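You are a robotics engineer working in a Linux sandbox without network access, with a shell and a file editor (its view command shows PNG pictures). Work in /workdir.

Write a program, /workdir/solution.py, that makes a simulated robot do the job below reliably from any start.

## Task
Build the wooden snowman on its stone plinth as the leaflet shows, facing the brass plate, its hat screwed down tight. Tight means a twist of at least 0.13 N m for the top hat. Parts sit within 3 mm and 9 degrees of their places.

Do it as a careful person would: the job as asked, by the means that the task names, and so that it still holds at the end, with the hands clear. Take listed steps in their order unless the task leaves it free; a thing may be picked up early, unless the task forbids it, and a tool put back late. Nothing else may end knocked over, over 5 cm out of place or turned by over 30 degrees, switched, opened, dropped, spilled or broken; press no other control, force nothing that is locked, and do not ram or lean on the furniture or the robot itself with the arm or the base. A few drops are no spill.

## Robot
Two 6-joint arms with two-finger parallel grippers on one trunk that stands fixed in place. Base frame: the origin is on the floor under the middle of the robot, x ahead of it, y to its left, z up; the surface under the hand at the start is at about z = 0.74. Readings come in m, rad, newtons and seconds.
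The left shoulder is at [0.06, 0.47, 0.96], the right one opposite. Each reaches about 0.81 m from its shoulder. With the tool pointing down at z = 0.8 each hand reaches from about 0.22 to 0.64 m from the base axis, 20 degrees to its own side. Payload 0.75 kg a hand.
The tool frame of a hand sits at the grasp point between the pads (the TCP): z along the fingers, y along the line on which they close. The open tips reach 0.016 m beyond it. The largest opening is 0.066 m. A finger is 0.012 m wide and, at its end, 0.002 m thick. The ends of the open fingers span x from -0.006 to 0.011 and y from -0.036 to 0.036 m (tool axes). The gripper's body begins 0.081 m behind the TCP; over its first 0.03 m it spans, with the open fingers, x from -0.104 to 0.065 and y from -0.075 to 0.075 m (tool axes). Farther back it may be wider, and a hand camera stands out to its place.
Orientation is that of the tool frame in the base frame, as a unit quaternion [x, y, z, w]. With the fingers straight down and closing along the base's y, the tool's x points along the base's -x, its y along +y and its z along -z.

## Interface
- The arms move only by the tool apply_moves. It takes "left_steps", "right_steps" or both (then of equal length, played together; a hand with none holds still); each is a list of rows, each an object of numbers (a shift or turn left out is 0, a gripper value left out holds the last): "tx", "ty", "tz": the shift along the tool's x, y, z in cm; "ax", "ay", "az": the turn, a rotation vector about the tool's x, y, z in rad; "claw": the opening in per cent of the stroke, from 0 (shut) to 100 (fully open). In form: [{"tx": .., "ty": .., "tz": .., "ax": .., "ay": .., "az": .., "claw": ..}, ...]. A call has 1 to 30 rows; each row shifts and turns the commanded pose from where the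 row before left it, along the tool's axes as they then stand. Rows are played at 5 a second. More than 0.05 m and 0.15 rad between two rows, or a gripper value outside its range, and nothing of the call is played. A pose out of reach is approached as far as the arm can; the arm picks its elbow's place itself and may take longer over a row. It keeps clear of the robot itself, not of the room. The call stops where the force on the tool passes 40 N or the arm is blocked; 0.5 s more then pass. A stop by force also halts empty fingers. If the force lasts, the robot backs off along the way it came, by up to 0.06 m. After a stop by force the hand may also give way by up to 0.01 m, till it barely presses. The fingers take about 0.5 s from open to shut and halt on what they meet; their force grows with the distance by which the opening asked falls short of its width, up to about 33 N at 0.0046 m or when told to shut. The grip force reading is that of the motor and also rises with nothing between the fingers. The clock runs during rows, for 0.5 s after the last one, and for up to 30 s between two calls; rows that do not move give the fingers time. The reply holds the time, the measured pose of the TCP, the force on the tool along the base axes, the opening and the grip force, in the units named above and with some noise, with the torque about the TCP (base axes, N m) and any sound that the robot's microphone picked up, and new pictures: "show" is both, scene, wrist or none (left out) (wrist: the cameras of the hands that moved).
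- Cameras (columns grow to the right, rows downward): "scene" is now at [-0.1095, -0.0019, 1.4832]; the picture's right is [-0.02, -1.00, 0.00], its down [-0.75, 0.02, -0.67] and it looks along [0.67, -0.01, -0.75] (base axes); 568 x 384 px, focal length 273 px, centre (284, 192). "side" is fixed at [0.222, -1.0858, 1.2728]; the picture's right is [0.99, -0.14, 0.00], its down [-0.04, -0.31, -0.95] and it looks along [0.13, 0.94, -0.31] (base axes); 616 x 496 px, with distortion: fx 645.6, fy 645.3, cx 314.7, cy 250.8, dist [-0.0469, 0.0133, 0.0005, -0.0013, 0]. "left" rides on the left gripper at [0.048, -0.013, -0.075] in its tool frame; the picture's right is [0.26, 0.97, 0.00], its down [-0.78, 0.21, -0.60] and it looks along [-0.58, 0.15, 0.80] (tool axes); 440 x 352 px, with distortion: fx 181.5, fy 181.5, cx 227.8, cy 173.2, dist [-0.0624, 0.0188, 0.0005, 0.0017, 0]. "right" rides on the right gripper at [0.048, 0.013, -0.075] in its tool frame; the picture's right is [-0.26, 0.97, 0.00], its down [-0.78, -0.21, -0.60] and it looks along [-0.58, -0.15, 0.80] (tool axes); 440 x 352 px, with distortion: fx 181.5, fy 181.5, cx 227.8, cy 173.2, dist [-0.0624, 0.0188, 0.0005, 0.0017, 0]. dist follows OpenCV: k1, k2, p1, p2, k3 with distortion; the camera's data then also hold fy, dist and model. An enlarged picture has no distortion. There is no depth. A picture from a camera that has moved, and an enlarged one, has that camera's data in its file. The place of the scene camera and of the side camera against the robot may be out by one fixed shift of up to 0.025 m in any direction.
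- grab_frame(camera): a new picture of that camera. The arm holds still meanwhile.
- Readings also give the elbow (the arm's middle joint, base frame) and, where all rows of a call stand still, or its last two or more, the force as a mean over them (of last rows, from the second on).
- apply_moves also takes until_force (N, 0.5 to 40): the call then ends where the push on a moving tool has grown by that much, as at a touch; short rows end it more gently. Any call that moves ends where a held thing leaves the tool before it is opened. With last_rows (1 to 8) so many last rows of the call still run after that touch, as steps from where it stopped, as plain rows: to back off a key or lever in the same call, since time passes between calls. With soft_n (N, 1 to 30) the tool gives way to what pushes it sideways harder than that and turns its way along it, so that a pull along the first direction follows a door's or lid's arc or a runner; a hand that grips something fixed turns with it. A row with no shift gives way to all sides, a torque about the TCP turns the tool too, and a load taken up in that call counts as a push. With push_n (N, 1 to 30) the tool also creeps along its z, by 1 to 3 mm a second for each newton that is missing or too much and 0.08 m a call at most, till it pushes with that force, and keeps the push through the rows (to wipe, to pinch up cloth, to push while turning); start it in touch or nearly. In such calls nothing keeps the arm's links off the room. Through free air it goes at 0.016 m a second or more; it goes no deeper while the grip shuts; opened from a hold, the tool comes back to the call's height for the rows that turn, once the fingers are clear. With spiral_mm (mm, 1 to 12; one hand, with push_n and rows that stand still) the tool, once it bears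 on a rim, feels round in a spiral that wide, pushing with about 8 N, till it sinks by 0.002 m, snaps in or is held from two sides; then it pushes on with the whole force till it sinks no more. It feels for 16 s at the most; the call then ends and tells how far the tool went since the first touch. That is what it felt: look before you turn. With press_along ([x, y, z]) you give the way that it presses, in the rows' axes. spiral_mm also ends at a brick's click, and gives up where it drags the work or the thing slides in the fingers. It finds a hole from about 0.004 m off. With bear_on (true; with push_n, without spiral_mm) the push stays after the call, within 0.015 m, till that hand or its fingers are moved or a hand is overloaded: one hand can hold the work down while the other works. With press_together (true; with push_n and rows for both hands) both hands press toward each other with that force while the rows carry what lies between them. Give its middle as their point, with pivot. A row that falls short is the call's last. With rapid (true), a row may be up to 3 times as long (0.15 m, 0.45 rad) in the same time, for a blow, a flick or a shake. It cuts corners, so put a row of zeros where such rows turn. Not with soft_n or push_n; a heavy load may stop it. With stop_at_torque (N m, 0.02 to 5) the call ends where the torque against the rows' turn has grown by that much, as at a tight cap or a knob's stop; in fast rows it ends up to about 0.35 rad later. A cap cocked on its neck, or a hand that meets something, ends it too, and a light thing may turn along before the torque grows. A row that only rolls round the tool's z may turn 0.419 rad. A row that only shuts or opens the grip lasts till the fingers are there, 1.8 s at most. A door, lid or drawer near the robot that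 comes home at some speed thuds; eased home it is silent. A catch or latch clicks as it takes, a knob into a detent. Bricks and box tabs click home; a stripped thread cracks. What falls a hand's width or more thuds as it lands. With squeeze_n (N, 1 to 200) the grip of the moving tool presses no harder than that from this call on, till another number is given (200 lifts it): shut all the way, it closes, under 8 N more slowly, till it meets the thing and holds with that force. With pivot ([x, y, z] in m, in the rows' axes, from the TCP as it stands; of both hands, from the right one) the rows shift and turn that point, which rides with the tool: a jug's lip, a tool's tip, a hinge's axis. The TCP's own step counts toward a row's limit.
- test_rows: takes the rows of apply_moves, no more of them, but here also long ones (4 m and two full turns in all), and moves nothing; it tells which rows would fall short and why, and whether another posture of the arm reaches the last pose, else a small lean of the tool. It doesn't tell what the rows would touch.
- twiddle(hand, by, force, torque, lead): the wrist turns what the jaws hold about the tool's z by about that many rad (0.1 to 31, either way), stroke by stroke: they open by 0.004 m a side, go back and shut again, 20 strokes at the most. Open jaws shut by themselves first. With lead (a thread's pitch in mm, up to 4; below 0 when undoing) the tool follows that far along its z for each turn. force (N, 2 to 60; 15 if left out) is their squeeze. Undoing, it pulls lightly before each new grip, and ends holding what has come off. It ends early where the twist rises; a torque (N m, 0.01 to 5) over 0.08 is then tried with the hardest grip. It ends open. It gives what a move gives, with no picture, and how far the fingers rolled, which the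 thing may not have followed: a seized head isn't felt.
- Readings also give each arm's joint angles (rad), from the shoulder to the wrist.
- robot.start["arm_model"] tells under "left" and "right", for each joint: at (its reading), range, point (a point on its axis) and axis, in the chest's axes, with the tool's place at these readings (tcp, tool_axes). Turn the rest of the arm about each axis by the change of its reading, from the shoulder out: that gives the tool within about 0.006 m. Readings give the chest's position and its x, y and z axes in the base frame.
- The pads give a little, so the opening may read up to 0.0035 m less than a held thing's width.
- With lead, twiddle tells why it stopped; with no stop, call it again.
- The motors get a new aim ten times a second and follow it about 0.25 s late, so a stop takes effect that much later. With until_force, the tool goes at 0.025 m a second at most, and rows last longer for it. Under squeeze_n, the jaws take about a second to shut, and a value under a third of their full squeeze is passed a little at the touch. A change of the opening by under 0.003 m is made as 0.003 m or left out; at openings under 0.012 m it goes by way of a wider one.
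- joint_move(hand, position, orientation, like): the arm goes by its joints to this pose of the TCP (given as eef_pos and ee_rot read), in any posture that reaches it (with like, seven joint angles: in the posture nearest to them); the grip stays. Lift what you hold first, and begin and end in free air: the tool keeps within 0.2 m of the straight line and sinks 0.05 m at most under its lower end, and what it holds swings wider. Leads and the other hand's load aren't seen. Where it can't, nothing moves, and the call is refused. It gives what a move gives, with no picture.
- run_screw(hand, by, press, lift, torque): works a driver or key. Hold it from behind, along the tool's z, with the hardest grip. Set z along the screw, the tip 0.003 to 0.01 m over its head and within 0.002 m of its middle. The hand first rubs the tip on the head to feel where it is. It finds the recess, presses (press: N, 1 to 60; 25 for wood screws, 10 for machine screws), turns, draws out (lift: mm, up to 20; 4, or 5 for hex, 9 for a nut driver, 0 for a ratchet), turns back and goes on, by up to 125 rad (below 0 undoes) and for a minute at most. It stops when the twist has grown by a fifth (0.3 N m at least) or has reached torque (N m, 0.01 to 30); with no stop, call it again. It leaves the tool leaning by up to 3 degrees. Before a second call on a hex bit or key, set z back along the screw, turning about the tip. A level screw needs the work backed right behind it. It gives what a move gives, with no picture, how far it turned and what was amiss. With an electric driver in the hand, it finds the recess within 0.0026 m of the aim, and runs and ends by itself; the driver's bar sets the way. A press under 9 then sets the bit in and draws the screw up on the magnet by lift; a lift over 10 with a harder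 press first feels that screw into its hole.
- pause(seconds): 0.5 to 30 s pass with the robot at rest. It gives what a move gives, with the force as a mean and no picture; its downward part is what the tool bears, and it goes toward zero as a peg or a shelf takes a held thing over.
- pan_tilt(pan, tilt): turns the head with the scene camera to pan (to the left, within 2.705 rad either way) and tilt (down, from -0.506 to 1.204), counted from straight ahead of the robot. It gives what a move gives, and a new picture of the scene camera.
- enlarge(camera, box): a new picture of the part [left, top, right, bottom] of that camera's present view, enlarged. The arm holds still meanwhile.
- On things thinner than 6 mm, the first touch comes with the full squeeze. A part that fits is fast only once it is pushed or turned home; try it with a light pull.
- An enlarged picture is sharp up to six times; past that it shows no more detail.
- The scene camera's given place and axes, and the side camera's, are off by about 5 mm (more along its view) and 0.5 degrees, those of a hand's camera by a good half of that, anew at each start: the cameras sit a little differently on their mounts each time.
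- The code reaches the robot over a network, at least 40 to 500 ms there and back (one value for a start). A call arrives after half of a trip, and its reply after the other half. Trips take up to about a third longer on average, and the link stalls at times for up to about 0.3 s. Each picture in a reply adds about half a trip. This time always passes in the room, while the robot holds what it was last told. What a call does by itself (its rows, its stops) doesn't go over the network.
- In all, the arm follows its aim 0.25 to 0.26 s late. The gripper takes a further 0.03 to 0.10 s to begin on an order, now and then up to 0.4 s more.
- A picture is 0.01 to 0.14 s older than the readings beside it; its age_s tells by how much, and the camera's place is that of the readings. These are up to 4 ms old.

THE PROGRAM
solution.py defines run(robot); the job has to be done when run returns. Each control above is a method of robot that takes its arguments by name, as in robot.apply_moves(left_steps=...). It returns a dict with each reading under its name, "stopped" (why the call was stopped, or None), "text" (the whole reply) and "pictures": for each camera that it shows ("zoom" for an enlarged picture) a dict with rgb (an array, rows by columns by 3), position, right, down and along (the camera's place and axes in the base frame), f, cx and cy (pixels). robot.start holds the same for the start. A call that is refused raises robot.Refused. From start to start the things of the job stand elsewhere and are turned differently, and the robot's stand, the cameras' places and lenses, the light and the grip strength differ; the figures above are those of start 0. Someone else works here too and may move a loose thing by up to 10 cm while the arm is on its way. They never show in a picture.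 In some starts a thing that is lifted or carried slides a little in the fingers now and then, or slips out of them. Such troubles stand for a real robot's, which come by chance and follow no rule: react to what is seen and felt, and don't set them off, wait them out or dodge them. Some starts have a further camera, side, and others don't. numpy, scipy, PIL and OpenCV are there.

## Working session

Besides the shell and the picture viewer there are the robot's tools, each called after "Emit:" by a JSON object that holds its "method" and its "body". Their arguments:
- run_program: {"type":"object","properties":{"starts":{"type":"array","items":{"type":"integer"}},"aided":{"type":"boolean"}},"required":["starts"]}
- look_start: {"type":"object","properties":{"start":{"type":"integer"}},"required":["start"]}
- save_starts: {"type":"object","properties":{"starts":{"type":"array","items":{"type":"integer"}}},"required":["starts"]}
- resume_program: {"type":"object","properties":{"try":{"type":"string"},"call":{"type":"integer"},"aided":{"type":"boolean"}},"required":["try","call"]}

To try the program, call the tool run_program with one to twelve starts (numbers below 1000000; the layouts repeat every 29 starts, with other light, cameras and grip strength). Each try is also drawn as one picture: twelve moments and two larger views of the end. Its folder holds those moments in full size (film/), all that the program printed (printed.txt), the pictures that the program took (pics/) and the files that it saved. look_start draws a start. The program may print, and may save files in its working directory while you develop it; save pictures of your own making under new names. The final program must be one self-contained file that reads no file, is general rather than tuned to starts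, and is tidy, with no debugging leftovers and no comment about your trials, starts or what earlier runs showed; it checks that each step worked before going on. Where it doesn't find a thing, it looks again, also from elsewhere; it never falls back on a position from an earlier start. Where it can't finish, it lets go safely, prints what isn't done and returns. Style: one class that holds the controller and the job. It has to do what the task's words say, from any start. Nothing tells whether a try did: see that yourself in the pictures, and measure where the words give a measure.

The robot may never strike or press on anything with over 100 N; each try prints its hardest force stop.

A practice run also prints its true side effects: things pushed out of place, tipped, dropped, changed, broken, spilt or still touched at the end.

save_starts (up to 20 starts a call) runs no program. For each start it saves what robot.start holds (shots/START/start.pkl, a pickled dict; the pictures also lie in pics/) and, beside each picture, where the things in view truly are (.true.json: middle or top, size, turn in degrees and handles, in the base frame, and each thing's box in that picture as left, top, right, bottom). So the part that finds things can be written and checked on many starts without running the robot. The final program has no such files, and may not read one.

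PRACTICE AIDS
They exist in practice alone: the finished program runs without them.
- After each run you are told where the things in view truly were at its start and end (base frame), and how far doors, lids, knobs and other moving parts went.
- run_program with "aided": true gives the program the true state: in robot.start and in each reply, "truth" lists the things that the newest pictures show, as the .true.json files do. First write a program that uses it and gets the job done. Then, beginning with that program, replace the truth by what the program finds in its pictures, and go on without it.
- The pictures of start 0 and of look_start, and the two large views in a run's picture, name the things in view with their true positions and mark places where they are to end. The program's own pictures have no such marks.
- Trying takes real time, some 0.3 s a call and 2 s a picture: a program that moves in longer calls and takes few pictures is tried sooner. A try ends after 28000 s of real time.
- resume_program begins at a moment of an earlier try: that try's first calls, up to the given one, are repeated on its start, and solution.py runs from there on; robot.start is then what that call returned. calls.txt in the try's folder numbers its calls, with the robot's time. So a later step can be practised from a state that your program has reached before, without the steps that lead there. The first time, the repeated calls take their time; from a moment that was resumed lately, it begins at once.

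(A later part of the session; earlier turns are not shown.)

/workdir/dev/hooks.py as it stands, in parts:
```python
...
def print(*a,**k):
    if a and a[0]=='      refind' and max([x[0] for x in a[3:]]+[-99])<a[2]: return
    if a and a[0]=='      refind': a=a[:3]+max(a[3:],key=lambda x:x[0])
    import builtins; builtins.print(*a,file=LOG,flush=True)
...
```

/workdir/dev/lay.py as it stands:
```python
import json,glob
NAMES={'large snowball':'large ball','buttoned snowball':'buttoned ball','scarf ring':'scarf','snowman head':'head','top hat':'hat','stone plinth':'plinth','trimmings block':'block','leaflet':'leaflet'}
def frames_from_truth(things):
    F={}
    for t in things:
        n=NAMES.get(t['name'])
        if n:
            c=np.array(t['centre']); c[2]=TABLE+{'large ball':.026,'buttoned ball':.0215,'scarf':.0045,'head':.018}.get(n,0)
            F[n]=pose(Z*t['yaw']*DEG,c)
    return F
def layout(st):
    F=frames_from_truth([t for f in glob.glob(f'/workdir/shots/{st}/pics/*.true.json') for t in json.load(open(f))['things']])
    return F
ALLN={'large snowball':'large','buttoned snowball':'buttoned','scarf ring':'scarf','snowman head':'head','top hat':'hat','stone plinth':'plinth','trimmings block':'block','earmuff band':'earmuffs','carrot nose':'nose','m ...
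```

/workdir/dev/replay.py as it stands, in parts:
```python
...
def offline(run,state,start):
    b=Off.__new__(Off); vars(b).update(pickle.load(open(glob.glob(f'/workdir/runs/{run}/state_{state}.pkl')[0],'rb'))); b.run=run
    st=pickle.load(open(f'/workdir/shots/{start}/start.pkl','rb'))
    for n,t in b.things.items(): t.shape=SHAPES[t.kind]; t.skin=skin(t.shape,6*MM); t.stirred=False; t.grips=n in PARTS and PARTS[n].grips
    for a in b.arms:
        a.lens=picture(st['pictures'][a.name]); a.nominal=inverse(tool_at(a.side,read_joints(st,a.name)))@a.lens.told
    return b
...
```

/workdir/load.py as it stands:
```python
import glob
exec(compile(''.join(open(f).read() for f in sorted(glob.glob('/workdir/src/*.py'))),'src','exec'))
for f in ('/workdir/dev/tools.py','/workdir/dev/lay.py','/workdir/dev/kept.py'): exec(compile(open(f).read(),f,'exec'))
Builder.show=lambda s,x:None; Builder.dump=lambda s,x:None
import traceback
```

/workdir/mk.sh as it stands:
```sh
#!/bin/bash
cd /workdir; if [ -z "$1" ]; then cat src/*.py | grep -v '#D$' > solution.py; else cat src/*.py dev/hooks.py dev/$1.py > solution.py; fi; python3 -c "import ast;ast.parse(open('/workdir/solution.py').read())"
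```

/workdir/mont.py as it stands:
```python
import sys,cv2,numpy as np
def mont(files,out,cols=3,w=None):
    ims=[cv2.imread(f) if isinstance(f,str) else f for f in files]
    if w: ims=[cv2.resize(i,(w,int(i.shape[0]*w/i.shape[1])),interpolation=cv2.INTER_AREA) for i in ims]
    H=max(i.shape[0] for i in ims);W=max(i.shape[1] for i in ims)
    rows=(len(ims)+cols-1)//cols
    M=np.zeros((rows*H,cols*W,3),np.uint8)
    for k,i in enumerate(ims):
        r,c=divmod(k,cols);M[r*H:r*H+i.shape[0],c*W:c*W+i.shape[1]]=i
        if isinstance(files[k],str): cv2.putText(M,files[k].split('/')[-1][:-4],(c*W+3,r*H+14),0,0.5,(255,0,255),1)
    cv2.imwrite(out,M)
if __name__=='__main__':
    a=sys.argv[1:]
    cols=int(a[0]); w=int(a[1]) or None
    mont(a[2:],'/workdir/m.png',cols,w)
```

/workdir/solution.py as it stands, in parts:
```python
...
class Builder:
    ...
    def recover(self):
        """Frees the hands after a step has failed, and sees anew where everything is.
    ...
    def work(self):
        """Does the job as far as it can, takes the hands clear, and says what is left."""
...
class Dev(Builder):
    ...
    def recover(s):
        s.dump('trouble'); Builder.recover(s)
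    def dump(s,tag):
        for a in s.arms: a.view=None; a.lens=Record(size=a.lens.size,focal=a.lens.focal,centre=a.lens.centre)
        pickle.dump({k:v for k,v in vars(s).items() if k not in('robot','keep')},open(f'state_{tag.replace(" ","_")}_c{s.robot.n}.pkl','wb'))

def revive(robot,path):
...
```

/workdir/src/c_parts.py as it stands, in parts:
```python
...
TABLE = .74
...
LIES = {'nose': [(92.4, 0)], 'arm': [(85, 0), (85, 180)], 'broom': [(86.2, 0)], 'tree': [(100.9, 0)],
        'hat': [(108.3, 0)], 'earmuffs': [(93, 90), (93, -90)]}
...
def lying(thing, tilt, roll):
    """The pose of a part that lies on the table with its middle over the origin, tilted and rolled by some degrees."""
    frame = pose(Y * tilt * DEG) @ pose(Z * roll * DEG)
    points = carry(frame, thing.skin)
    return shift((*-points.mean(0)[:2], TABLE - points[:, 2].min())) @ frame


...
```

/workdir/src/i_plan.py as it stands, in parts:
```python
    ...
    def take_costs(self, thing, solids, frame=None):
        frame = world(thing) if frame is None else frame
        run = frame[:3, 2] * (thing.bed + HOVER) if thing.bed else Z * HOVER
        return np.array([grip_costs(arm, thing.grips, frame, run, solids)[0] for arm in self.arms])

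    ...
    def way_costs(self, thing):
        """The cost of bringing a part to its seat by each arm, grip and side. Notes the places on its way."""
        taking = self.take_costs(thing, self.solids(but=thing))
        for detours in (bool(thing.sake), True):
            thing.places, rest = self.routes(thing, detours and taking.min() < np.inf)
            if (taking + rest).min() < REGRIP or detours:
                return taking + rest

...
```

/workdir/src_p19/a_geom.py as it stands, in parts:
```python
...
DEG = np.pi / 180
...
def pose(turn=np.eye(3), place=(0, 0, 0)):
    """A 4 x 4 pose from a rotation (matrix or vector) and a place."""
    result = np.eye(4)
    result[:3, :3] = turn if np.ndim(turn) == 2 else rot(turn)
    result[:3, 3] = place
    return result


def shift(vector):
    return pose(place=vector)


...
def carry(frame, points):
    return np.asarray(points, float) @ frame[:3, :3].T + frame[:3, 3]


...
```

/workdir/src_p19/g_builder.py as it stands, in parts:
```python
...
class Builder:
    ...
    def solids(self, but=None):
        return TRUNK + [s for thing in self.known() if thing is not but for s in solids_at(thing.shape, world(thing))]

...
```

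```bash
cd /workdir && cat > t47.py <<'EOF'
exec(open('load.py').read()); exec(open('dev/replay.py').read())
b=offline('043_start40','trouble_c661',11)
for k,v in LIES.items():
    th=[t for t in b.things.values() if t.kind==k][0]
    for w in v:
        f=shift((.3,.25,0))@lying(th,*w); p=carry(f,th.skin); low=p[p[:,2]<TABLE+.0004]
        print(k,w,'contacts x',np.round(np.unique((low[:,0]*1e3).round())-300),'h',(f[2,3]-TABLE)*1e3)
        out=[];o2=[]
        for turn in range(0,360,90):
            th.frame=shift((.33,.27,0))@pose(Z*turn*DEG)@lying(th,*w); th.parent=None; th.bed=0
            out.append(b.take_costs(th,b.solids(but=th)).min()); o2.append(b.way_costs(th).min())
        print('   take',np.array(out),np.array(o2)); th.lost=True
EOF
time python3 t47.py; cat dev/e14.py; cat runs/043_start42/calls.txt | sed -n '484,496p'; ls runs/043_start42
```

```text
nose (92.4, 0) contacts x [-10.  -8.  -2.   1.   4.] h 6.899840387084022
   take [0.54 1.2  1.82 0.54] [3.2  3.58 5.5  3.63]
arm (85, 0) contacts x [-38.  -1.] h 2.851618616622975
   take [0.24 0.37 0.33 0.24] [8.35 9.05  inf 9.6 ]
arm (85, 180) contacts x [-38.  -1.   9.  12.] h 2.926852712406891
   take [0.23 0.35 0.32 0.23] [ 8.88  9.56   inf 10.11]
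broom (86.2, 0) contacts x [-79.  41.] h 2.8273503576469183
   take [0.58 0.95 0.96 0.61] [2.05 2.82 3.58 2.12]
tree (100.9, 0) contacts x [-18.   7.] h 26.742900029003145
   take [0.   0.34  inf 0.  ] [1.64 1.99  inf 3.53]
hat (108.3, 0) contacts x [11.] h 24.98737226845349
   take [ 0.  0. inf  0.] [5.95 6.06  inf 7.27]
earmuffs (93, 90) contacts x [-10.   8.   9.  10.  13.] h 10.195639172517534
   take [0.   0.   0.11 0.  ] [1.82 2.18  inf 3.26]
earmuffs (93, -90) contacts x [-10.   8.  13.] h 10.195639172517534
   take [0.   0.   0.11 0.  ] [1.82 2.18  inf 3.11]
def run(robot):
    b=revive(robot,'/workdir/runs/039_start30/state_right_arm_c394.pkl')
    def truth(t):
        r=b.robot.enlarge(camera='scene',box=[230,90,420,230]); T=r.get('truth') or []
        T=T['things'] if isinstance(T,dict) else T
        m=min([x for x in T if x['name']=='mitten arm'],key=lambda x:np.linalg.norm(np.array(x['centre'])-world(t)[:3,3]))
        return (m['yaw']-[x['yaw'] for x in T if x['name'][:6]=='button'][0]+180)%360-180
    def trial(thing,roll,droop=0,firm=False,push=1):
        thing.spread=thing.spread+doubt(8*Z); b.inspect(thing); row=[f'est {b.misfit(thing)[0][2]/DEG:.0f} true {truth(thing)} ->']
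        holds, solids, goal = PARTS[thing.name].grips, b.solids(but=thing), b.goal(thing)
        down, middle = -b.seat(goal)[2, :3], shift(Z * goal.entry / 2)
        place = Record(base=goal.base, seat=goal.seat @ middle @ pose(unit(np.cross(Z, down)) * droop*DEG) @ inverse(middle) @ pose(Z*roll*DEG), entry=goal.entry, drop=0.0)
        costs = [grip_costs(arm, holds, world(thing), Z * 0, solids)[0] + [hold.costs for hold in holds]
                 + grip_costs(arm, holds, b.seat(place), Z * 0, solids)[0] for arm in b.arms]
        which, row_, spin = cheapest(costs); arm = b.arms[which]
        b.grasp(arm, thing, Record(tool=holds[row_].tools[spin], width=holds[row_].width)); row.append(f'gripped {truth(thing)} closing {np.round(world(thing)[:3,:3].T@arm.hand.frame[:3,1],1)}')
        if firm: b.claw(arm,0)
        b.steer(arm,place,-1*MM,guided=True); b.steer(arm,place,-push*MM,guided=True)
        row.append(f'held {truth(thing)}')
        b.claw(arm, opening(arm.width)); row.append(f'open {truth(thing)}')
        b.release(arm, Record(**{**vars(place),'seat':goal.seat})); row.append(f'off {truth(thing)}'); b.note(b.robot.pause(seconds=30)); row.append(f'+30s {truth(thing)}')
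        print('TRIAL',thing.name,roll,droop,firm,push,*row)
    for args in [(0,),(0,),(0,3),(0,3),(0,5),(8,3),(-8,3),(20,3),(0,3,True,7)]:
        for n in ('right arm','left arm'):
            try: trial(b.things[n],*args)
            except Trouble as e:
                print('TRIAL failed',e)
                for a in b.arms:
                    if a.held: b.release(a,b.goal(a.held))
            except Exception: print(traceback.format_exc()); return
484 809.3 s apply_moves
485 809.4 s enlarge
486 809.9 s enlarge
487 812.2 s apply_moves
488 815.5 s apply_moves
489 815.7 s enlarge
490 816.1 s enlarge
491 821.6 s apply_moves
492 822.5 s joint_move
493 823.6 s pan_tilt
494 823.9 s enlarge
495 824.2 s enlarge
496 824.5 s enlarge
calls.txt
film
film.png
log.txt
ov
pics
printed.txt
solution.py
st
state_buttoned_ball_c112.pkl
state_head_c205.pkl
state_large_ball_c72.pkl
state_left_arm_c330.pkl
state_nose_c283.pkl
state_prep_c29.pkl
state_right_arm_c384.pkl
state_scarf_c162.pkl
state_trouble_c442.pkl
state_trouble_c490.pkl
state_trouble_c531.pkl
state_trouble_c572.pkl
state_trouble_c613.pkl
state_trouble_c654.pkl
state_trouble_c695.pkl
real	1m56.490s
user	1m54.920s
sys	0m0.106s
```

```bash
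cd /workdir && cat dev/full.py && cat > res.sh <<'EOF'
#!/bin/bash
# res.sh run state [extra code]: build a solution that goes on from a saved state
cd /workdir; f=$(ls runs/$1/state_$2.pkl)
cat > dev/res.py <<EOT
def run(robot):
    b=revive(robot,'/workdir/$f'); b.prepare=lambda: True
    if '$2'.startswith('trouble'): b.recover()
    $3
    try: b.work()
    except Exception: print(traceback.format_exc())
    b.dump('end'); print('END',b.robot.n)
EOT
./mk.sh res
EOF
chmod +x res.sh && ./res.sh 043_start42 trouble_c490 "b.confirm=lambda: True" && tail -8 solution.py
```

```text
def run(robot):
    b=Dev(Counter(robot)); t0=time.time()
    try: b.work()
    except Exception: print(traceback.format_exc())
    print('END',time.time()-t0,b.robot.n,[n for n in PARTS if not b.seated(b.things[n])],b.tight)
    return b
def run(robot):
    b=revive(robot,'/workdir/runs/043_start42/state_trouble_c490.pkl'); b.prepare=lambda: True
    if 'trouble_c490'.startswith('trouble'): b.recover()
    b.confirm=lambda: True
    try: b.work()
    except Exception: print(traceback.format_exc())
    b.dump('end'); print('END',b.robot.n)
```

Emit:
{"method": "resume_program", "body": {"try": "043_start42", "call": 490}}

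```text
start 42: the program crashed; ended at 816 s after 0 calls; force stops 0; side effects: none; picture: runs/044_start42/film.png
truly, at the start (base frame, m): stone plinth middle [0.366, -0.08, 0.834], turned 179.0 degrees; large snowball middle [0.318, 0.103, 0.766], turned 33.0 degrees; buttoned snowball middle [0.431, 0.08, 0.762], turned -127.0 degrees; snowman head middle [0.368, 0.198, 0.758], turned -70.0 degrees; scarf ring middle [0.524, 0.134, 0.744], turned -11.0 degrees; earmuff band middle [0.447, -0.309, 0.783], turned -76.0 degrees; carrot nose middle [0.312, -0.306, 0.788], turned -76.0 degrees; mitten arm middle [0.389, -0.287, 0.784], turned -76.0 degrees; mitten arm middle [0.406, -0.355, 0.784], turned -76.0 degrees; toy broom middle [0.49, -0.264, 0.806], turned -76.0 degrees; tall fir tree middle [0.508, -0.331, 0.798], turned -76.0 degrees; top hat middle [0.522, -0.015, 0.756], turned -54.0 degrees; trimmings block middle [0.422, -0.315, 0.771], turned -76.0 degrees; leaflet middle [0.676, -0.057, 0.873], turned -89.0 degrees; big white pom-pom middle [0.53, -0.657, 0.778], turned -90.0 degrees; big red pom-pom middle [0.595, -0.657, 0.778], turned -90.0 degrees
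truly, at the end (base frame, m): stone plinth middle [0.366, -0.08, 0.834], turned 179.0 degrees; large snowball middle [0.367, -0.094, 0.798], turned 89.0 degrees; buttoned snowball middle [0.366, -0.094, 0.846], turned 180.0 degrees; snowman head middle [0.366, -0.094, 0.894], turned 179.0 degrees; scarf ring middle [0.366, -0.094, 0.871], turned -90.0 degrees; earmuff band middle [0.359, 0.125, 0.751], turned -91.0 degrees; carrot nose middle [0.366, -0.062, 0.899], turned 179.0 degrees; mitten arm middle [0.405, -0.094, 0.866], turned -179.0 degrees; mitten arm middle [0.328, -0.093, 0.866], turned -178.0 degrees; toy broom middle [0.485, -0.264, 0.806], turned -76.0 degrees; tall fir tree middle [0.505, -0.33, 0.798], turned -76.0 degrees; top hat middle [0.522, -0.015, 0.756], turned -54.0 degrees; trimmings block middle [0.419, -0.316, 0.771], turned -76.0 degrees; leaflet middle [0.676, -0.057, 0.873], turned -89.0 degrees
Traceback (most recent call last):
  File "solution.py", line 2068, in run
    if 'trouble_c490'.startswith('trouble'): b.recover()
                                             ~~~~~~~~~^^
  File "solution.py", line 2051, in recover
    s.dump('trouble'); Builder.recover(s)
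    ~~~~~~^^^^^^^^^^^
  File "solution.py", line 2054, in dump
    pickle.dump({k:v for k,v in vars(s).items() if k not in('robot','keep')},open(f'state_{tag.replace(" ","_")}_c{s.robot.n}.pkl','wb'))
    ~~~~~~~~~~~^^^^^^^^^^^^^^^^^^^^^^^^^^^^^^^^^^^^^^^^^^^^^^^^^^^^^^^^^^^^^^^^^^^^^^^^^^^^^^^^^^^^^^^^^^^^^^^^^^^^^^^^^^^^^^^^^^^^^^^^^^
AttributeError: Can't get local object 'run.<locals>.<lambda>'
```

```bash
cd /workdir && sed -i "s/if k not in('robot','keep')}/if k not in('robot','keep') and not callable(v)}/" dev/hooks.py && ./res.sh 043_start42 trouble_c490 "b.confirm=lambda: True"
```

```text
(no output)
```

Emit:
{"method": "resume_program", "body": {"try": "043_start42", "call": 490}}

```text
start 42: the program ran to its end; ended at 1512 s after 391 calls; force stops 0; side effects: none; picture: runs/045_start42/film.png
truly, at the start (base frame, m): stone plinth middle [0.366, -0.08, 0.834], turned 179.0 degrees; large snowball middle [0.318, 0.103, 0.766], turned 33.0 degrees; buttoned snowball middle [0.431, 0.08, 0.762], turned -127.0 degrees; snowman head middle [0.368, 0.198, 0.758], turned -70.0 degrees; scarf ring middle [0.524, 0.134, 0.744], turned -11.0 degrees; earmuff band middle [0.447, -0.309, 0.783], turned -76.0 degrees; carrot nose middle [0.312, -0.306, 0.788], turned -76.0 degrees; mitten arm middle [0.389, -0.287, 0.784], turned -76.0 degrees; mitten arm middle [0.406, -0.355, 0.784], turned -76.0 degrees; toy broom middle [0.49, -0.264, 0.806], turned -76.0 degrees; tall fir tree middle [0.508, -0.331, 0.798], turned -76.0 degrees; top hat middle [0.522, -0.015, 0.756], turned -54.0 degrees; trimmings block middle [0.422, -0.315, 0.771], turned -76.0 degrees; leaflet middle [0.676, -0.057, 0.873], turned -89.0 degrees; big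 white pom-pom middle [0.53, -0.657, 0.778], turned -90.0 degrees; big red pom-pom middle [0.595, -0.657, 0.778], turned -90.0 degrees
truly, at the end (base frame, m): stone plinth middle [0.366, -0.08, 0.834], turned 179.0 degrees; large snowball middle [0.367, -0.094, 0.798], turned 89.0 degrees; buttoned snowball middle [0.366, -0.094, 0.845], turned 179.0 degrees; snowman head middle [0.366, -0.094, 0.894], turned 179.0 degrees; scarf ring middle [0.366, -0.094, 0.871], turned -91.0 degrees; earmuff band middle [0.366, -0.094, 0.9], turned 178.0 degrees; carrot nose middle [0.367, -0.063, 0.899], turned 178.0 degrees; mitten arm middle [0.405, -0.094, 0.866], turned -157.0 degrees; mitten arm middle [0.328, -0.093, 0.866], turned -156.0 degrees; toy broom middle [0.435, -0.047, 0.814], turned -6.0 degrees; tall fir tree middle [0.299, -0.045, 0.806], turned -32.0 degrees; top hat middle [0.366, -0.094, 0.932], turned 168.0 degrees; trimmings block middle [0.419, -0.316, 0.771], turned -76.0 degrees; big white pom-pom middle [0.53, -0.657, 0.778], turned -90.0 degrees
```

```bash
cd /workdir && cat lg.sh rep.sh; grep -v "^  \[\|joints off\|refind" runs/045_start42/log.txt | cut -c1-150 | head -150
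```

```text
#!/bin/bash
# lg.sh run [tail]: the log without fit lines
d=$(ls -d /workdir/runs/$1* | tail -1); grep -v -e '^  \[' -e 'joints off' $d/log.txt | cut -c1-${3:-170} | tail -${2:-60}
#!/bin/bash
for d in /workdir/runs/$1_start*; do echo "## $(basename $d)"; grep -e ===== -e afresh -e END -e DROPPED -e Error -e Giving -e "Not done" -e REPLY -e "   rise" $d/log.txt | grep -v -e "joints allow" -e "REPLY 2 joint_move" -e "times; it has" | sed -e 's/===== //' -e 's/Starting afresh: /!! /' -e 's/ | left_eef.*//' | awk '/ c [0-9]+ t/{if(!($1$2 in s)){printf "%s ",$1"@"$(NF-2)}; s[$1$2]=1; next}{print "\n   " substr($0,1,150)}' | grep -v '^$'; echo "   pokes missed: $(grep -c MEND $d/log.txt)"; done
  REPLY 491 apply_moves right joints allow a turn about the tool's z of: [2.967, -2.967]
  REPLY 492 joint_move 
  REPLY 494 enlarge 4.00 times; it has an f, cx and cy of its own
seek earmuffs [1.0]
===== large ball c 501 t 0
MISFIT large ball [-0.01 -0.01  0.19 -0.4  -0.58  0.47]
===== buttoned ball c 501 t 0
MISFIT buttoned ball [ 0.73 -0.3  -0.31  0.02  0.18  0.61]
===== scarf c 501 t 0
MISFIT scarf [ 0.31  0.13  0.93  0.11 -0.25  0.57]
===== head c 501 t 0
MISFIT head [-0.43 -0.33  0.34  0.01  0.18  0.64]
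===== nose c 501 t 0
MISFIT nose [ 2.79  0.12  0.    0.09  1.2  -0.41]
===== left arm c 501 t 0
MISFIT left arm [ 0.06  2.85  0.28 -0.81  0.07  1.02]
===== right arm c 501 t 0
MISFIT right arm [ 0.07 -3.44  0.58  0.78  0.11  0.81]
===== earmuffs c 501 t 0
  REPLY 502 apply_moves left joints allow a turn about the tool's z of: [2.967, -2.967]
inspect earmuffs [-0.09  0.5   0.45  0.95 -0.07  0.22] 0.4711161500805508
PLAN earmuffs 2.814277395936943 left 59.99999999999999 0.057
approach [-0.2  -0.08  0.3  -0.2  -2.26  0.2 ]
take off 1 [ 0.15  0.07 -0.07] [-0.29  0.35 -0.23]
width 0.0582 0.057
in hand [ 0.22 -0.04 -0.44  0.7  -0.22 -0.02] 0.0582
PLACE 0 0 0.3195202096842392
steer 22.5 [ 1.39  0.06 -0.06  0.48 -1.36 22.16] [0. 0.] 179.4
steer 21.5 [-0.54  0.1   0.26 -0.83  0.14 22.03] [0. 0.] 179.4
steer 7.0 [ 1.16 -0.52 -0.3   1.04 -0.8   6.73] [0. 0.] 179.6
steer 6.0 [-0.11 -0.15  0.07 -0.88 -0.56  6.21] [0. 0.] 179.6
steer 5.5 [-0.11  0.38 -0.16  0.9  -0.79  3.74] [0. 0.] 179.6
steer 5.0 [-0.13 -0.13 -0.08  0.58 -0.17  5.42] [0. 0.] 179.5
steer 2.6 [-0.2  -0.09  0.99 -0.49 -0.14  2.11] [0. 0.] 179.5
steer -1.0 [0.27 0.26 0.34 0.02 0.02 1.16] [0. 0.] 179.5
steer -3.0 [ 0.17  0.5   1.19 -0.05  0.    1.13] [0. 0.] 179.5
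left [ 0.26 -0.04  0.34 -0.01  0.02  0.84]
MISFIT earmuffs [ 0.26 -0.04  0.34 -0.01  0.02  0.84]
===== hat c 541 t 0
inspect hat [ 0.    0.    0.    0.53 -0.14  0.  ] 4.523131263499808
PLAN hat 2.834230191764152 right 25.000000000000004 0.0305
approach [-0.15  0.45  0.07  1.97  0.42  0.21]
take off 1 [-0.18 -0.13  0.  ] [0.59 0.15 0.78]
width 0.029 0.0305
in hand [-0.24 -0.26  0.   -0.13 -0.34  0.35] 0.029
PLACE 0 9 0.37500000000000006
steer 18.5 [ 0.01  0.19  0.21  0.49  0.35 19.94] [0. 0.] 179.6
steer 17.5 [-0.05  0.12  0.07  0.65 -0.2  17.85] [0. 0.] 179.5
steer 17.0 [-0.27 -0.07  0.11  0.67 -0.86 16.58] [0. 0.] 179.5
steer 16.5 [-0.21 -0.08  0.11  0.29 -0.21 16.66] [0. 0.] 179.5
steer 13.9 [ 0.02  0.16  0.19 -0.11 -0.25 12.96] [0. 0.] 179.5
steer 10.2 [ 0.19  0.01  0.25  0.47  0.27 10.88] [0. 0.] 179.5
steer 8.1 [ 0.24  0.11 -0.07  0.4   0.13 10.34] [0. 0.] 179.5
steer 5.0 [0.01 0.08 0.02 1.05 0.02 4.08] [0. 0.] 179.4
steer 3.5 [ 0.06  0.67 -0.47  0.71 -0.03  4.24] [0. 0.] 179.4
left [ 0.02  0.72 -0.6   0.12 -0.1   4.87]
MISFIT hat [ 0.02  0.72 -0.    0.12 -0.1   0.37]
STROKE 0.6527771269329378 right 0.0 5.497787143782138
approach [-0.01  0.42 -0.25 -0.46 -0.08  1.5 ]
take off 3 [0.16 0.1  0.12] [ 0.09  0.99 -0.49]
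width 0.029 0.0305
   twist 0.04559056952004725 0.04279528476002363 1.0595574287564276
   twist 0.07195570403219827 0.04559056952004725 2.119114857512855
   twist 0.06198875571953207 0.053789662619789666 3.1786722862692827
   twist 0.06630590103730445 0.06198875571953207 4.23822971502571
   twist 0.018361610866564387 0.053789662619789666 5.297787143782138
hat [ 0.05  0.65 -0.    0.11 -0.15  4.11]
take off 1 [-0.1  -0.21  0.17] [-0.09  0.59  0.6 ]
width 0.0288 0.0305
   twist 0.054859289838218556 0.054859289838218556 6.357344572538565
   twist 0.08499079393932743 0.05842402277887532 7.416902001294993
   twist 0.08264919560752593 0.06198875571953207 8.47645943005142
   twist 0.05426257025084537 0.05842402277887532 9.536016858807848
   twist -0.00013176971333862553 0.054859289838218556 10.595574287564276
hat [ 0.12  0.63 -0.    0.13 -0.2   3.09]
take off 1 [-0.35  0.22 -0.01] [0.27 0.38 0.15]
width 0.0288 0.0305
   twist 0.03455796543609172 0.05456093004453196 11.655131716320703
   twist 0.04587874388367354 0.05426257025084537 12.71468914507713
   twist 0.10522203795363412 0.05456093004453196 13.774246573833558
   twist 0.060940786364351254 0.054859289838218556 14.833804002589986
   twist 0.051219346981250795 0.05456093004453196 15.893361431346413
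hat [ 0.16  0.63 -0.    0.15 -0.24  2.32]
take off 3 [-0.14 -0.13 -0.13] [-0.91  0.59 -0.77]
width 0.0287 0.0305
   twist 0.07061014493030271 0.054859289838218556 16.95291886010284
   twist 0.0626235956699891 0.057900038101284905 18.01247628885927
   twist 0.044705687574741124 0.054859289838218556 19.072033717615696
   twist 0.02726895130400322 0.05456093004453196 20.131591146372124
   twist 0.06695784053540745 0.054859289838218556 21.19114857512855
hat [ 0.23  0.52 -0.    0.2  -0.28  1.32]
take off 0 [ 0.3   0.27 -0.2 ] [ 0.88 -0.34  0.41]
width 0.0287 0.0305
   twist 0.09573478261800687 0.057900038101284905 22.25070600388498
   twist 0.055076807245685803 0.055076807245685803 23.310263432641406
   twist -0.00937351070186757 0.05496804854195218 24.369820861397834
   twist 0.13110661484188546 0.055076807245685803 25.42937829015426
   twist 0.19699787743909566 0.058008796805018525 26.48893571891069
   rise 0.16807457279822427
hat [ 0.25  0.47 -0.    0.18 -0.27  0.8 ]
take off 2 [ 0.04  0.22 -0.07] [ 0.19 -0.05 -0.8 ]
width 0.0294 0.0305
   twist 0.25050464539389766 0.060940786364351254 27.548493147667116
   rise 0.313346184452924
hat [ 0.27  0.41 -0.    0.15 -0.29  0.19]
MISFIT hat [ 0.27  0.41 -0.    0.15 -0.29  0.19]
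===== broom c 670 t 0
inspect broom [ 0.12 -0.16 -0.02  0.04  0.02 -0.01] 6.519249897605829
PLAN broom 7.602287800988218 right 30.000000000000004 0.013000000000000001
approach [ 0.16  0.07 -0.14  0.01 -0.25 -1.01]
take off 1 [0.3  0.16 0.14] [-0.68 -0.3   0.24]
width 0.0132 0.013000000000000001
draw 0.004 [-0.27  0.   -0.15 -0.    0.02  4.27] [-0.    0.    0.04  0.    0.49 -0.03]
draw 0.008271405996952082 [ 0.37 -0.15  0.05 -0.   -0.01  9.2 ] [-0.    0.    0.02 -0.18  0.38 -0.03]
draw 0.013195436778428379 [-0.22 -0.   -0.01 -0.01  0.03 12.79] [ 0.   -0.   -0.06 -0.04  0.54 -0.04]
draw 0.015000000000000003 [ 0.26 -0.05  0.29  0.    0.01 15.33] [-0.    0.    0.04 -0.18  0.41 -0.03]
in hand [-0.34 -0.51 -0.08  1.14 -0.53 -0.24] 0.0125
PLACE 4 10 5.5818796377229125
TIP 0.4
steer 22.0 [-0.14  0.02 -0.03  0.11 -0.59 22.35] [0. 0.] 179.4
steer 21.0 [ 0.06  0.01 -0.05  0.16 -0.05 21.74] [0. 0.] 179.4
steer 18.9 [ 0.07  0.03  0.03  0.14 -0.08 18.92] [0. 0.] 179.4
steer 16.1 [ 0.27 -0.01  0.09  0.22  0.88 18.06] [0. 0.] 179.4
TIP -0.1
MEND [-0.26]
steer 22.0 [ 0.16  0.01 -0.13 -0.95  0.34 21.78] [-0.26 -0.03] 179.4
steer 21.0 [ 0.01  0.06 -0.08 -0.52  0.05 20.18] [-0.26 -0.03] 179.4
steer 17.4 [ 0.03 -0.07  0.    0.25  0.24 17.15] [-0.26 -0.03] 179.4
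steer 14.3 [ 0.05 -0.02 -0.15  0.17 -0.12 13.78] [-0.26 -0.03] 179.4
steer 11.0 [ 0.09 -0.05 -0.23  0.32 -0.2  10.29] [-0.26 -0.03] 179.4
steer 1.7 [ 0.46 -0.14 -0.18  0.   -0.01  2.31] [0. 0.] 179.4
left [ 0.36 -0.01 -0.19  0.   -0.02  0.23]
inspect broom [ 0.01  0.05  0.09  0.04 -0.08 -0.06] 1.5445413196407218
PLAN broom 0.25102938267150726 left 59.99999999999999 0.0058
approach [-0.16  0.02  0.14  0.21 -0.06 -1.96]
take off 1 [0.23 0.27 0.41] [0.26 0.03 0.48]
width 0.0056 0.0058
draw 0.004000000000000111 [ 0.21 -0.31 -0.13 -0.02 -0.01  2.18] [-0.    0.    0.02  0.03 -0.1   0.  ]
draw 0.006177917325846379 [ 0.06  0.09 -0.14 -0.02 -0.01  3.01] [-0.    0.    0.08 -0.03 -0.26  0.  ]
draw 0.007009534899576671 [ 0.33 -0.35 -0.07 -0.02 -0.01  4.08] [-0.    0.    0.02  0.12 -0.21  0.  ]
draw 0.0080774892283022 [ 0.54 -0.21 -0.12 -0.01 -0.    4.99] [-0.    0.    0.01 -0.04 -0.19  0.  ]
draw 0.00899176270016588 [ 0.3  -0.14  0.34 -0.   -0.01  5.72] [-0.    0.    0.02 -0.09 -0.19  0.  ]
draw 0.009724174976583174 [-0.03  0.39 -0.21  0.04 -0.03 17.25] [ 0.   -0.   -0.02  0.03 -0.15  0.  ]
in hand [ 0.5  -1.18 -0.09  3.59 -4.26  9.14] 0.006
PLACE 0 11 0.2098445394276428
Starting afresh: the broom is not where it was.

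PLACE 0 11 0.2085289929547127
Starting afresh: the broom is not where it was.
```

```bash
cd /workdir && n=$(grep -n "PLAN broom 0.25" runs/045_start42/log.txt | cut -d: -f1); tail -n +$n runs/045_start42/log.txt | grep -v "joints off" | cut -c1-200 | head -120
```

```text
PLAN broom 0.25102938267150726 left 59.99999999999999 0.0058
  [287 c733] block:46/1.00 plinth:240/0.84 largeb:49/0.78 leftar:17/0.82 tree:27/0.78 broom:108/0.98 [-0.01 -0.04  0.11 -0.49 -0.62  0.4 ]
approach [-0.16  0.02  0.14  0.21 -0.06 -1.96]
  [288 c735] block:40/1.00 plinth:166/0.83 largeb:50/0.64 leftar:25/0.92 tree:12/0.83 broom:133/0.98 [-0.02  0.02 -0.02 -0.8  -0.95  1.19]
  [289 c737] block:28/1.00 plinth:148/0.86 largeb:45/0.96 leftar:20/0.90 broom:149/0.97 [-0.02 -0.07  0.03 -0.26  0.28  0.02]
take off 1 [0.23 0.27 0.41] [0.26 0.03 0.48]
width 0.0056 0.0058
  [290 c740] block:34/1.00 plinth:144/0.88 largeb:48/0.88 broom:31/1.00 [-0.01 -0.04 -0.03 -0.1  -0.    0.08]
draw 0.004000000000000111 [ 0.21 -0.31 -0.13 -0.02 -0.01  2.18] [-0.    0.    0.02  0.03 -0.1   0.  ]
  [291 c742] block:34/1.00 plinth:148/0.88 largeb:50/0.72 broom:33/1.00 [-0.01 -0.02  0.01 -0.15  0.06 -0.06]
draw 0.006177917325846379 [ 0.06  0.09 -0.14 -0.02 -0.01  3.01] [-0.    0.    0.08 -0.03 -0.26  0.  ]
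  [292 c744] block:34/1.00 plinth:147/0.85 largeb:56/0.77 broom:33/1.00 [-0.02 -0.    0.01 -0.1   0.09 -0.09]
draw 0.007009534899576671 [ 0.33 -0.35 -0.07 -0.02 -0.01  4.08] [-0.    0.    0.02  0.12 -0.21  0.  ]
  [293 c746] block:34/1.00 plinth:146/0.84 largeb:50/0.64 broom:34/1.00 [ 0.02  0.01 -0.01  0.19 -0.13  0.1 ]
draw 0.0080774892283022 [ 0.54 -0.21 -0.12 -0.01 -0.    4.99] [-0.    0.    0.01 -0.04 -0.19  0.  ]
  [294 c748] block:33/1.00 plinth:149/0.86 largeb:47/0.74 broom:30/1.00 [ 0.01 -0.   -0.01  0.02 -0.    0.01]
draw 0.00899176270016588 [ 0.3  -0.14  0.34 -0.   -0.01  5.72] [-0.    0.    0.02 -0.09 -0.19  0.  ]
      refind broom 43.4 44.1 [-0.08  0.18 -0.03 -0.03  9.16] False
  [295 c750] block:41/1.00 plinth:142/0.87 largeb:49/0.65 broom:39/1.00 [-0.    0.   -0.01  0.04  0.02 -0.  ]
draw 0.009724174976583174 [-0.03  0.39 -0.21  0.04 -0.03 17.25] [ 0.   -0.   -0.02  0.03 -0.15  0.  ]
  [296 c753] block:55/1.00 plinth:73/0.86 largeb:87/0.72 tree:10/0.90 broom:52/0.81 [-0.01  0.    0.    0.06  0.02 -0.  ]
in hand [ 0.5  -1.18 -0.09  3.59 -4.26  9.14] 0.006
PLACE 0 11 0.2098445394276428
  [297 c755] block:97/0.97 plinth:66/0.98 largeb:55/0.96 button:89/0.99 scarf:13/0.69 leftar:73/0.77 righta:12/1.00 tree:21/0.81 broom:37/0.05 [-0.02 -0.07  0.05 -0.49  0.23 -0.36]
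  [298 c755] block:97/0.97 plinth:66/0.98 largeb:55/0.96 button:89/0.99 scarf:13/0.69 leftar:73/0.77 righta:12/1.00 tree:21/0.81 [-0.02 -0.07  0.05 -0.49  0.23 -0.36]
Starting afresh: the broom is not where it was.

  [299 c767] block:368/0.96 leafle:235/0.91 plinth:230/0.99 [-0.03  0.12 -0.1   1.46  0.35  0.62]
PLACE 0 11 0.2085289929547127
  [300 c770] block:97/0.96 plinth:59/0.98 largeb:54/0.93 button:90/0.96 scarf:16/0.38 leftar:80/0.79 righta:11/1.00 tree:20/0.80 broom:37/0.14 [-0.03  0.12 -0.1   1.46  0.35  0.62]
  [301 c770] block:97/0.96 plinth:59/0.98 largeb:54/0.93 button:90/0.96 leftar:80/0.79 righta:11/1.00 tree:20/0.80 [-0.03  0.12 -0.1   1.46  0.35  0.62]
Starting afresh: the broom is not where it was.

  [302 c782] block:370/0.96 leafle:235/0.92 plinth:233/0.99 [ 0.07  0.02  0.13 -0.48  0.33  0.09]
PLACE 0 11 0.20846449726870203
      refind broom -3.4 4.3 [-2.36 -0.41  0.76 -3.34 -0.31] False
  [303 c785] block:98/0.97 plinth:67/0.97 largeb:54/0.96 button:90/0.96 scarf:12/0.58 leftar:80/0.81 righta:12/1.00 tree:24/0.92 broom:36/0.39 [ 0.07  0.02  0.13 -0.48  0.33  0.09]
  [304 c785] block:98/0.96 plinth:67/0.97 largeb:54/0.96 button:90/0.96 scarf:12/0.58 leftar:80/0.81 righta:12/1.00 tree:22/0.86 [ 0.07  0.02  0.13 -0.48  0.33  0.09]
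Starting afresh: the broom is not where it was.

  [305 c797] block:371/0.96 leafle:235/0.93 plinth:228/1.00 [-0.03 -0.01 -0.06 -0.01  0.1  -0.08]
PLACE 0 11 0.20842342269465244
      refind broom 7.2 26.5 [-3.64 -0.59  0.15 -2.75 -1.14] False
  [306 c800] block:93/0.99 plinth:63/0.97 largeb:49/0.88 button:86/0.95 scarf:18/0.50 leftar:77/0.78 righta:12/1.00 tree:19/0.89 broom:36/0.89 [-0.03 -0.01 -0.06 -0.01  0.1  -0.08]
      refind broom 25.6 32.9 [-0.05  0.23 -0.47  0.26 -2.98] False
  [307 c802] block:76/0.99 plinth:119/0.86 largeb:58/0.91 button:43/0.91 leftar:30/0.90 broom:38/0.92 [-0.01  0.05 -0.02  0.14  0.04  0.13]
      refind broom 35.5 38.4 [ 0.63  0.4  -1.12  2.39 -3.29] False
  [308 c803] block:76/0.99 plinth:121/0.86 largeb:60/0.95 button:43/0.91 leftar:33/0.91 broom:44/0.91 [-0.   -0.02  0.06 -0.1   0.02 -0.21]
TIP 11.7
      refind broom 44.3 54.0 [ 1.58  0.36 -0.82  2.63 -4.31] False
  [309 c805] block:72/0.97 plinth:107/0.92 largeb:84/0.80 button:45/0.98 leftar:30/0.83 tree:24/0.88 broom:58/0.95 [-0.01 -0.    0.02 -0.03  0.02  0.07]
steer 22.0 [ 1.2  -0.16 -0.08  0.63  2.26 20.68] [0. 0.] 179.3
      refind broom 55.9 60.6 [ 0.61  0.08 -0.37  1.2  -2.52] False
  [310 c807] block:65/1.00 plinth:100/0.99 largeb:78/0.76 button:44/0.86 leftar:33/0.85 tree:25/0.84 broom:68/0.99 [ 0.05 -0.11  0.02 -0.2  -0.4   0.12]
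steer 21.0 [ 0.94 -0.06  0.12 -0.71  2.04 17.97] [0. 0.] 179.3
  [311 c809] block:63/0.97 plinth:106/0.98 largeb:82/0.68 button:43/0.88 leftar:38/0.97 tree:26/0.96 broom:67/0.94 [ 0.01  0.04  0.01  0.28 -0.2   0.05]
steer 20.5 [ 0.06  0.16  0.02 -1.29  0.01 18.28] [0. 0.] 179.2
  [312 c811] block:62/0.97 plinth:104/0.98 largeb:79/0.77 button:56/0.93 leftar:49/0.65 tree:27/0.78 broom:69/1.00 [-0.03 -0.02 -0.02 -0.2   0.16 -0.13]
steer 20.0 [-0.11  0.   -0.   -0.17  0.36 20.82] [0. 0.] 179.2
  [313 c813] block:64/0.97 plinth:100/0.98 largeb:80/0.78 button:48/0.92 leftar:38/0.76 tree:25/1.00 broom:66/1.00 [-0.03 -0.   -0.02  0.04  0.27 -0.07]
steer 18.0 [ 0.05 -0.02 -0.06 -0.2   0.6  17.87] [0. 0.] 179.3
  [314 c815] block:61/0.98 plinth:102/1.00 largeb:81/0.84 button:41/0.93 leftar:35/0.91 tree:30/0.97 broom:64/1.00 [ 0.01  0.02  0.01  0.23 -0.08  0.03]
steer 15.1 [-0.24 -0.28  0.09  0.46 -0.76 16.66] [0. 0.] 179.3
  [315 c817] block:58/0.98 plinth:114/0.98 largeb:78/0.79 button:38/0.92 leftar:27/0.93 tree:29/0.86 broom:58/1.00 [ 0.02  0.01  0.02 -0.04 -0.22  0.11]
steer 13.9 [-0.04 -0.38 -0.    0.18 -0.51 14.78] [0. 0.] 179.3
  [316 c819] block:36/0.89 plinth:114/0.98 largeb:87/0.87 button:33/0.91 leftar:11/1.00 tree:23/0.78 broom:53/1.00 [-0.   -0.    0.01 -0.01  0.04  0.11]
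steer 12.0 [-0.23  0.06 -0.08 -0.1   0.24 10.87] [0. 0.] 179.3
  [317 c822] block:37/0.89 plinth:123/0.97 largeb:72/0.86 button:20/0.90 leftar:12/1.00 tree:25/0.64 broom:40/1.00 [-0.   -0.    0.01 -0.17  0.02 -0.1 ]
steer 4.1 [-0.06  0.35 -0.1  -0.   -0.    3.41] [0. 0.] 179.3
  [318 c824] block:34/0.88 plinth:128/0.97 largeb:67/0.90 button:14/0.79 leftar:9/1.00 tree:21/0.71 broom:36/1.00 [-0.    0.01  0.01  0.06  0.    0.04]
steer 1.0 [ 0.16 -0.04 -0.   -0.   -0.    0.41] [0. 0.] 179.3
  [319 c827] block:47/0.85 plinth:172/0.86 largeb:76/0.89 button:39/0.90 tree:35/0.77 broom:158/0.98 [-0.    0.03 -0.01  0.16 -0.02 -0.02]
left [ 0.16  0.1  -0.02  0.02  0.    0.36]
MISFIT broom [ 0.16  0.1  -0.    0.02  0.    0.36]
===== tree c 827 t 0
  [320 c833] block:194/0.97 tree:29/1.00 [ 0.    0.02 -0.06 -0.14 -0.34 -0.01]
inspect tree [-0.01 -0.09  0.   -0.02 -0.    0.01] 4.052788466573252
PLAN tree 0.23864211909222097 right 30.000000000000004 0.0232
  [321 c836] block:155/0.92 tree:64/0.72 [ 0.01  0.04  0.02 -0.32  0.28  1.17]
approach [-0.13  0.24  0.04 -0.04  1.69  0.35]
  [322 c838] block:138/0.93 tree:80/0.78 [ 0.07 -0.14 -0.03 -0.23 -0.61 -0.52]
  [323 c840] block:149/0.85 tree:94/0.76 [ 0.   -0.04  0.01 -0.03 -0.01 -0.11]
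take off 1 [ 0.   -0.04  0.24] [ 0.57 -0.59  0.1 ]
width 0.024 0.0232
      refind tree 47.2 53.0 [ 0.15  0.77 -0.04  0.07 -0.41] True
  [324 c843] block:174/0.80 tree:126/0.72 [-0.04 -0.01  0.01 -0.05  0.17 -0.29]
draw 0.004 [-0.39  0.97  1.42 -0.07  0.09  2.44] [-0.    0.    0.05  0.16  0.15  0.  ]
  [325 c845] block:180/0.81 tree:122/0.76 [-0.03  0.06  0.01 -0.06  0.03 -0.13]
draw 0.00644357764795522 [ 0.12  0.04 -0.09 -0.    0.03  5.87] [-0.    0.    0.02  0.15  0.33 -0.  ]
  [326 c847] block:172/0.83 tree:117/0.89 [-0.03 -0.    0.01 -0.07  0.05 -0.16]
draw 0.009872896233230174 [ 0.07  0.06  0.01 -0.01  0.01  8.68] [-0.    0.    0.05  0.12  0.19 -0.  ]
  [327 c849] block:171/0.82 tree:114/0.87 [-0.   -0.    0.    0.08 -0.    0.14]
draw 0.012 [ 0.22 -0.23 -0.2  -0.01 -0.03 12.49] [-0.    0.    0.04  0.25  0.29  0.  ]
  [328 c852] block:87/0.94 tree:149/0.95 [-0.   -0.    0.   -0.02  0.   -0.09]
in hand [-0.23  0.58  1.47  1.45  0.36 -1.1 ] 0.0222
PLACE 0 10 0.2433067878245189
      refind tree 36.3 44.5 [-0.05 -0.52  0.9  -0.07 -0.37] False
  [329 c854] block:82/0.98 plinth:153/0.89 head:14/0.79 earmuf:16/0.50 hat:68/0.76 tree:78/0.79 broom:33/0.97 [ 0.06 -0.02  0.   -0.1   0.17  0.79]
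  [330 c856] block:58/1.00 plinth:170/0.91 button:10/0.80 scarf:15/0.80 head:23/0.96 leftar:13/0.77 earmuf:34/0.59 hat:58/0.95 tree:78/0.82 broom:12/1.00 [-0.1   0.01  0.03  0.18  0.02 -1.21]
      refind scarf 4.9 6.1 [ 0.16  0.02  0.14  0.08 -0.15] False
      refind earmuffs 1.7 4.2 [-0.02 -0.97 -0.05 -0.01  0.31] True
  [331 c858] block:72/0.99 plinth:236/0.91 button:19/0.95 scarf:28/0.57 head:19/1.00 leftar:23/0.87 tree:114/0.70 broom:17/1.00 [ 0.05 -0.04 -0.01  0.13  0.06 -0.02]
steer 19.0 [ 0.11  0.27 -0.2  -0.42  0.52 18.9 ] [0. 0.] 179.4
  [332 c860] block:78/1.00 plinth:234/0.89 button:20/0.85 scarf:27/0.48 head:22/1.00 leftar:23/0.91 tree:111/0.71 broom:15/1.00 [-0.01 -0.01 -0.03  0.15  0.16  0.29]
steer 18.0 [-0.04  0.04 -0.07  0.52 -0.04 17.35] [0. 0.] 179.4
  [333 c862] block:67/1.00 plinth:231/0.90 button:22/1.00 scarf:26/0.50 head:17/1.00 leftar:28/0.89 tree:111/0.66 broom:17/1.00 [ 0.   -0.01 -0.01  0.02 -0.02  0.01]
steer 14.5 [-0.08  0.06 -0.19  0.31 -0.11 14.4 ] [0. 0.] 179.4
  [334 c864] block:67/1.00 plinth:235/0.90 button:27/0.89 scarf:24/0.38 leftar:29/0.90 tree:115/0.67 broom:13/1.00 [-0.   -0.01 -0.   -0.09  0.07 -0.17]
  [335 c864] block:67/1.00 plinth:235/0.90 button:26/0.88 leftar:29/0.90 tree:115/0.67 broom:13/1.00 [-0.   -0.01 -0.   -0.09  0.07 -0.17]
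steer 11.6 [ 0.06  0.04 -0.19  0.33 -0.1  12.28] [0. 0.] 179.4
  [336 c866] block:67/1.00 plinth:228/0.91 button:26/0.96 scarf:18/0.17 leftar:29/0.79 tree:116/0.57 broom:14/1.00 [ 0.02  0.   -0.01  0.03 -0.07 -0.08]
  [337 c866] block:67/1.00 plinth:228/0.91 button:26/0.96 leftar:29/0.79 tree:116/0.57 broom:14/1.00 [ 0.02  0.   -0.01  0.03 -0.07 -0.08]
steer 9.5 [-0.03  0.04 -0.23  0.34 -0.44  9.99] [0. 0.] 179.4
      refind tree 23.8 24.5 [ 0.04  0.86  0.06 -0.16 -0.43] False
  [338 c869] block:64/1.00 plinth:237/0.93 button:32/0.88 tree:112/0.55 [0.01 0.   0.01 0.   0.04 0.03]
steer 2.3 [-0.13  0.99 -0.4   0.05 -0.19  3.02] [0. 0.] 179.4
  [339 c871] block:65/1.00 plinth:249/0.93 button:32/0.97 tree:125/0.52 [-0.    0.01 -0.01  0.15  0.03  0.  ]
steer 1.0 [-0.09  0.36 -0.    0.   -0.01  0.88] [0. 0.] 179.4
  [340 c874] block:34/1.00 plinth:289/0.88 largeb:38/0.84 button:28/1.00 tree:138/0.49 broom:15/1.00 [-0.   -0.01 -0.   -0.1   0.05 -0.15]
left [ 0.12  0.21 -0.05  0.01 -0.02  1.19]
```

```bash
cd /workdir && python3 mont.py 3 600 runs/045_start42/ov/{289,290,294,295,296,297}.jpg
```

```text
(no output)
```

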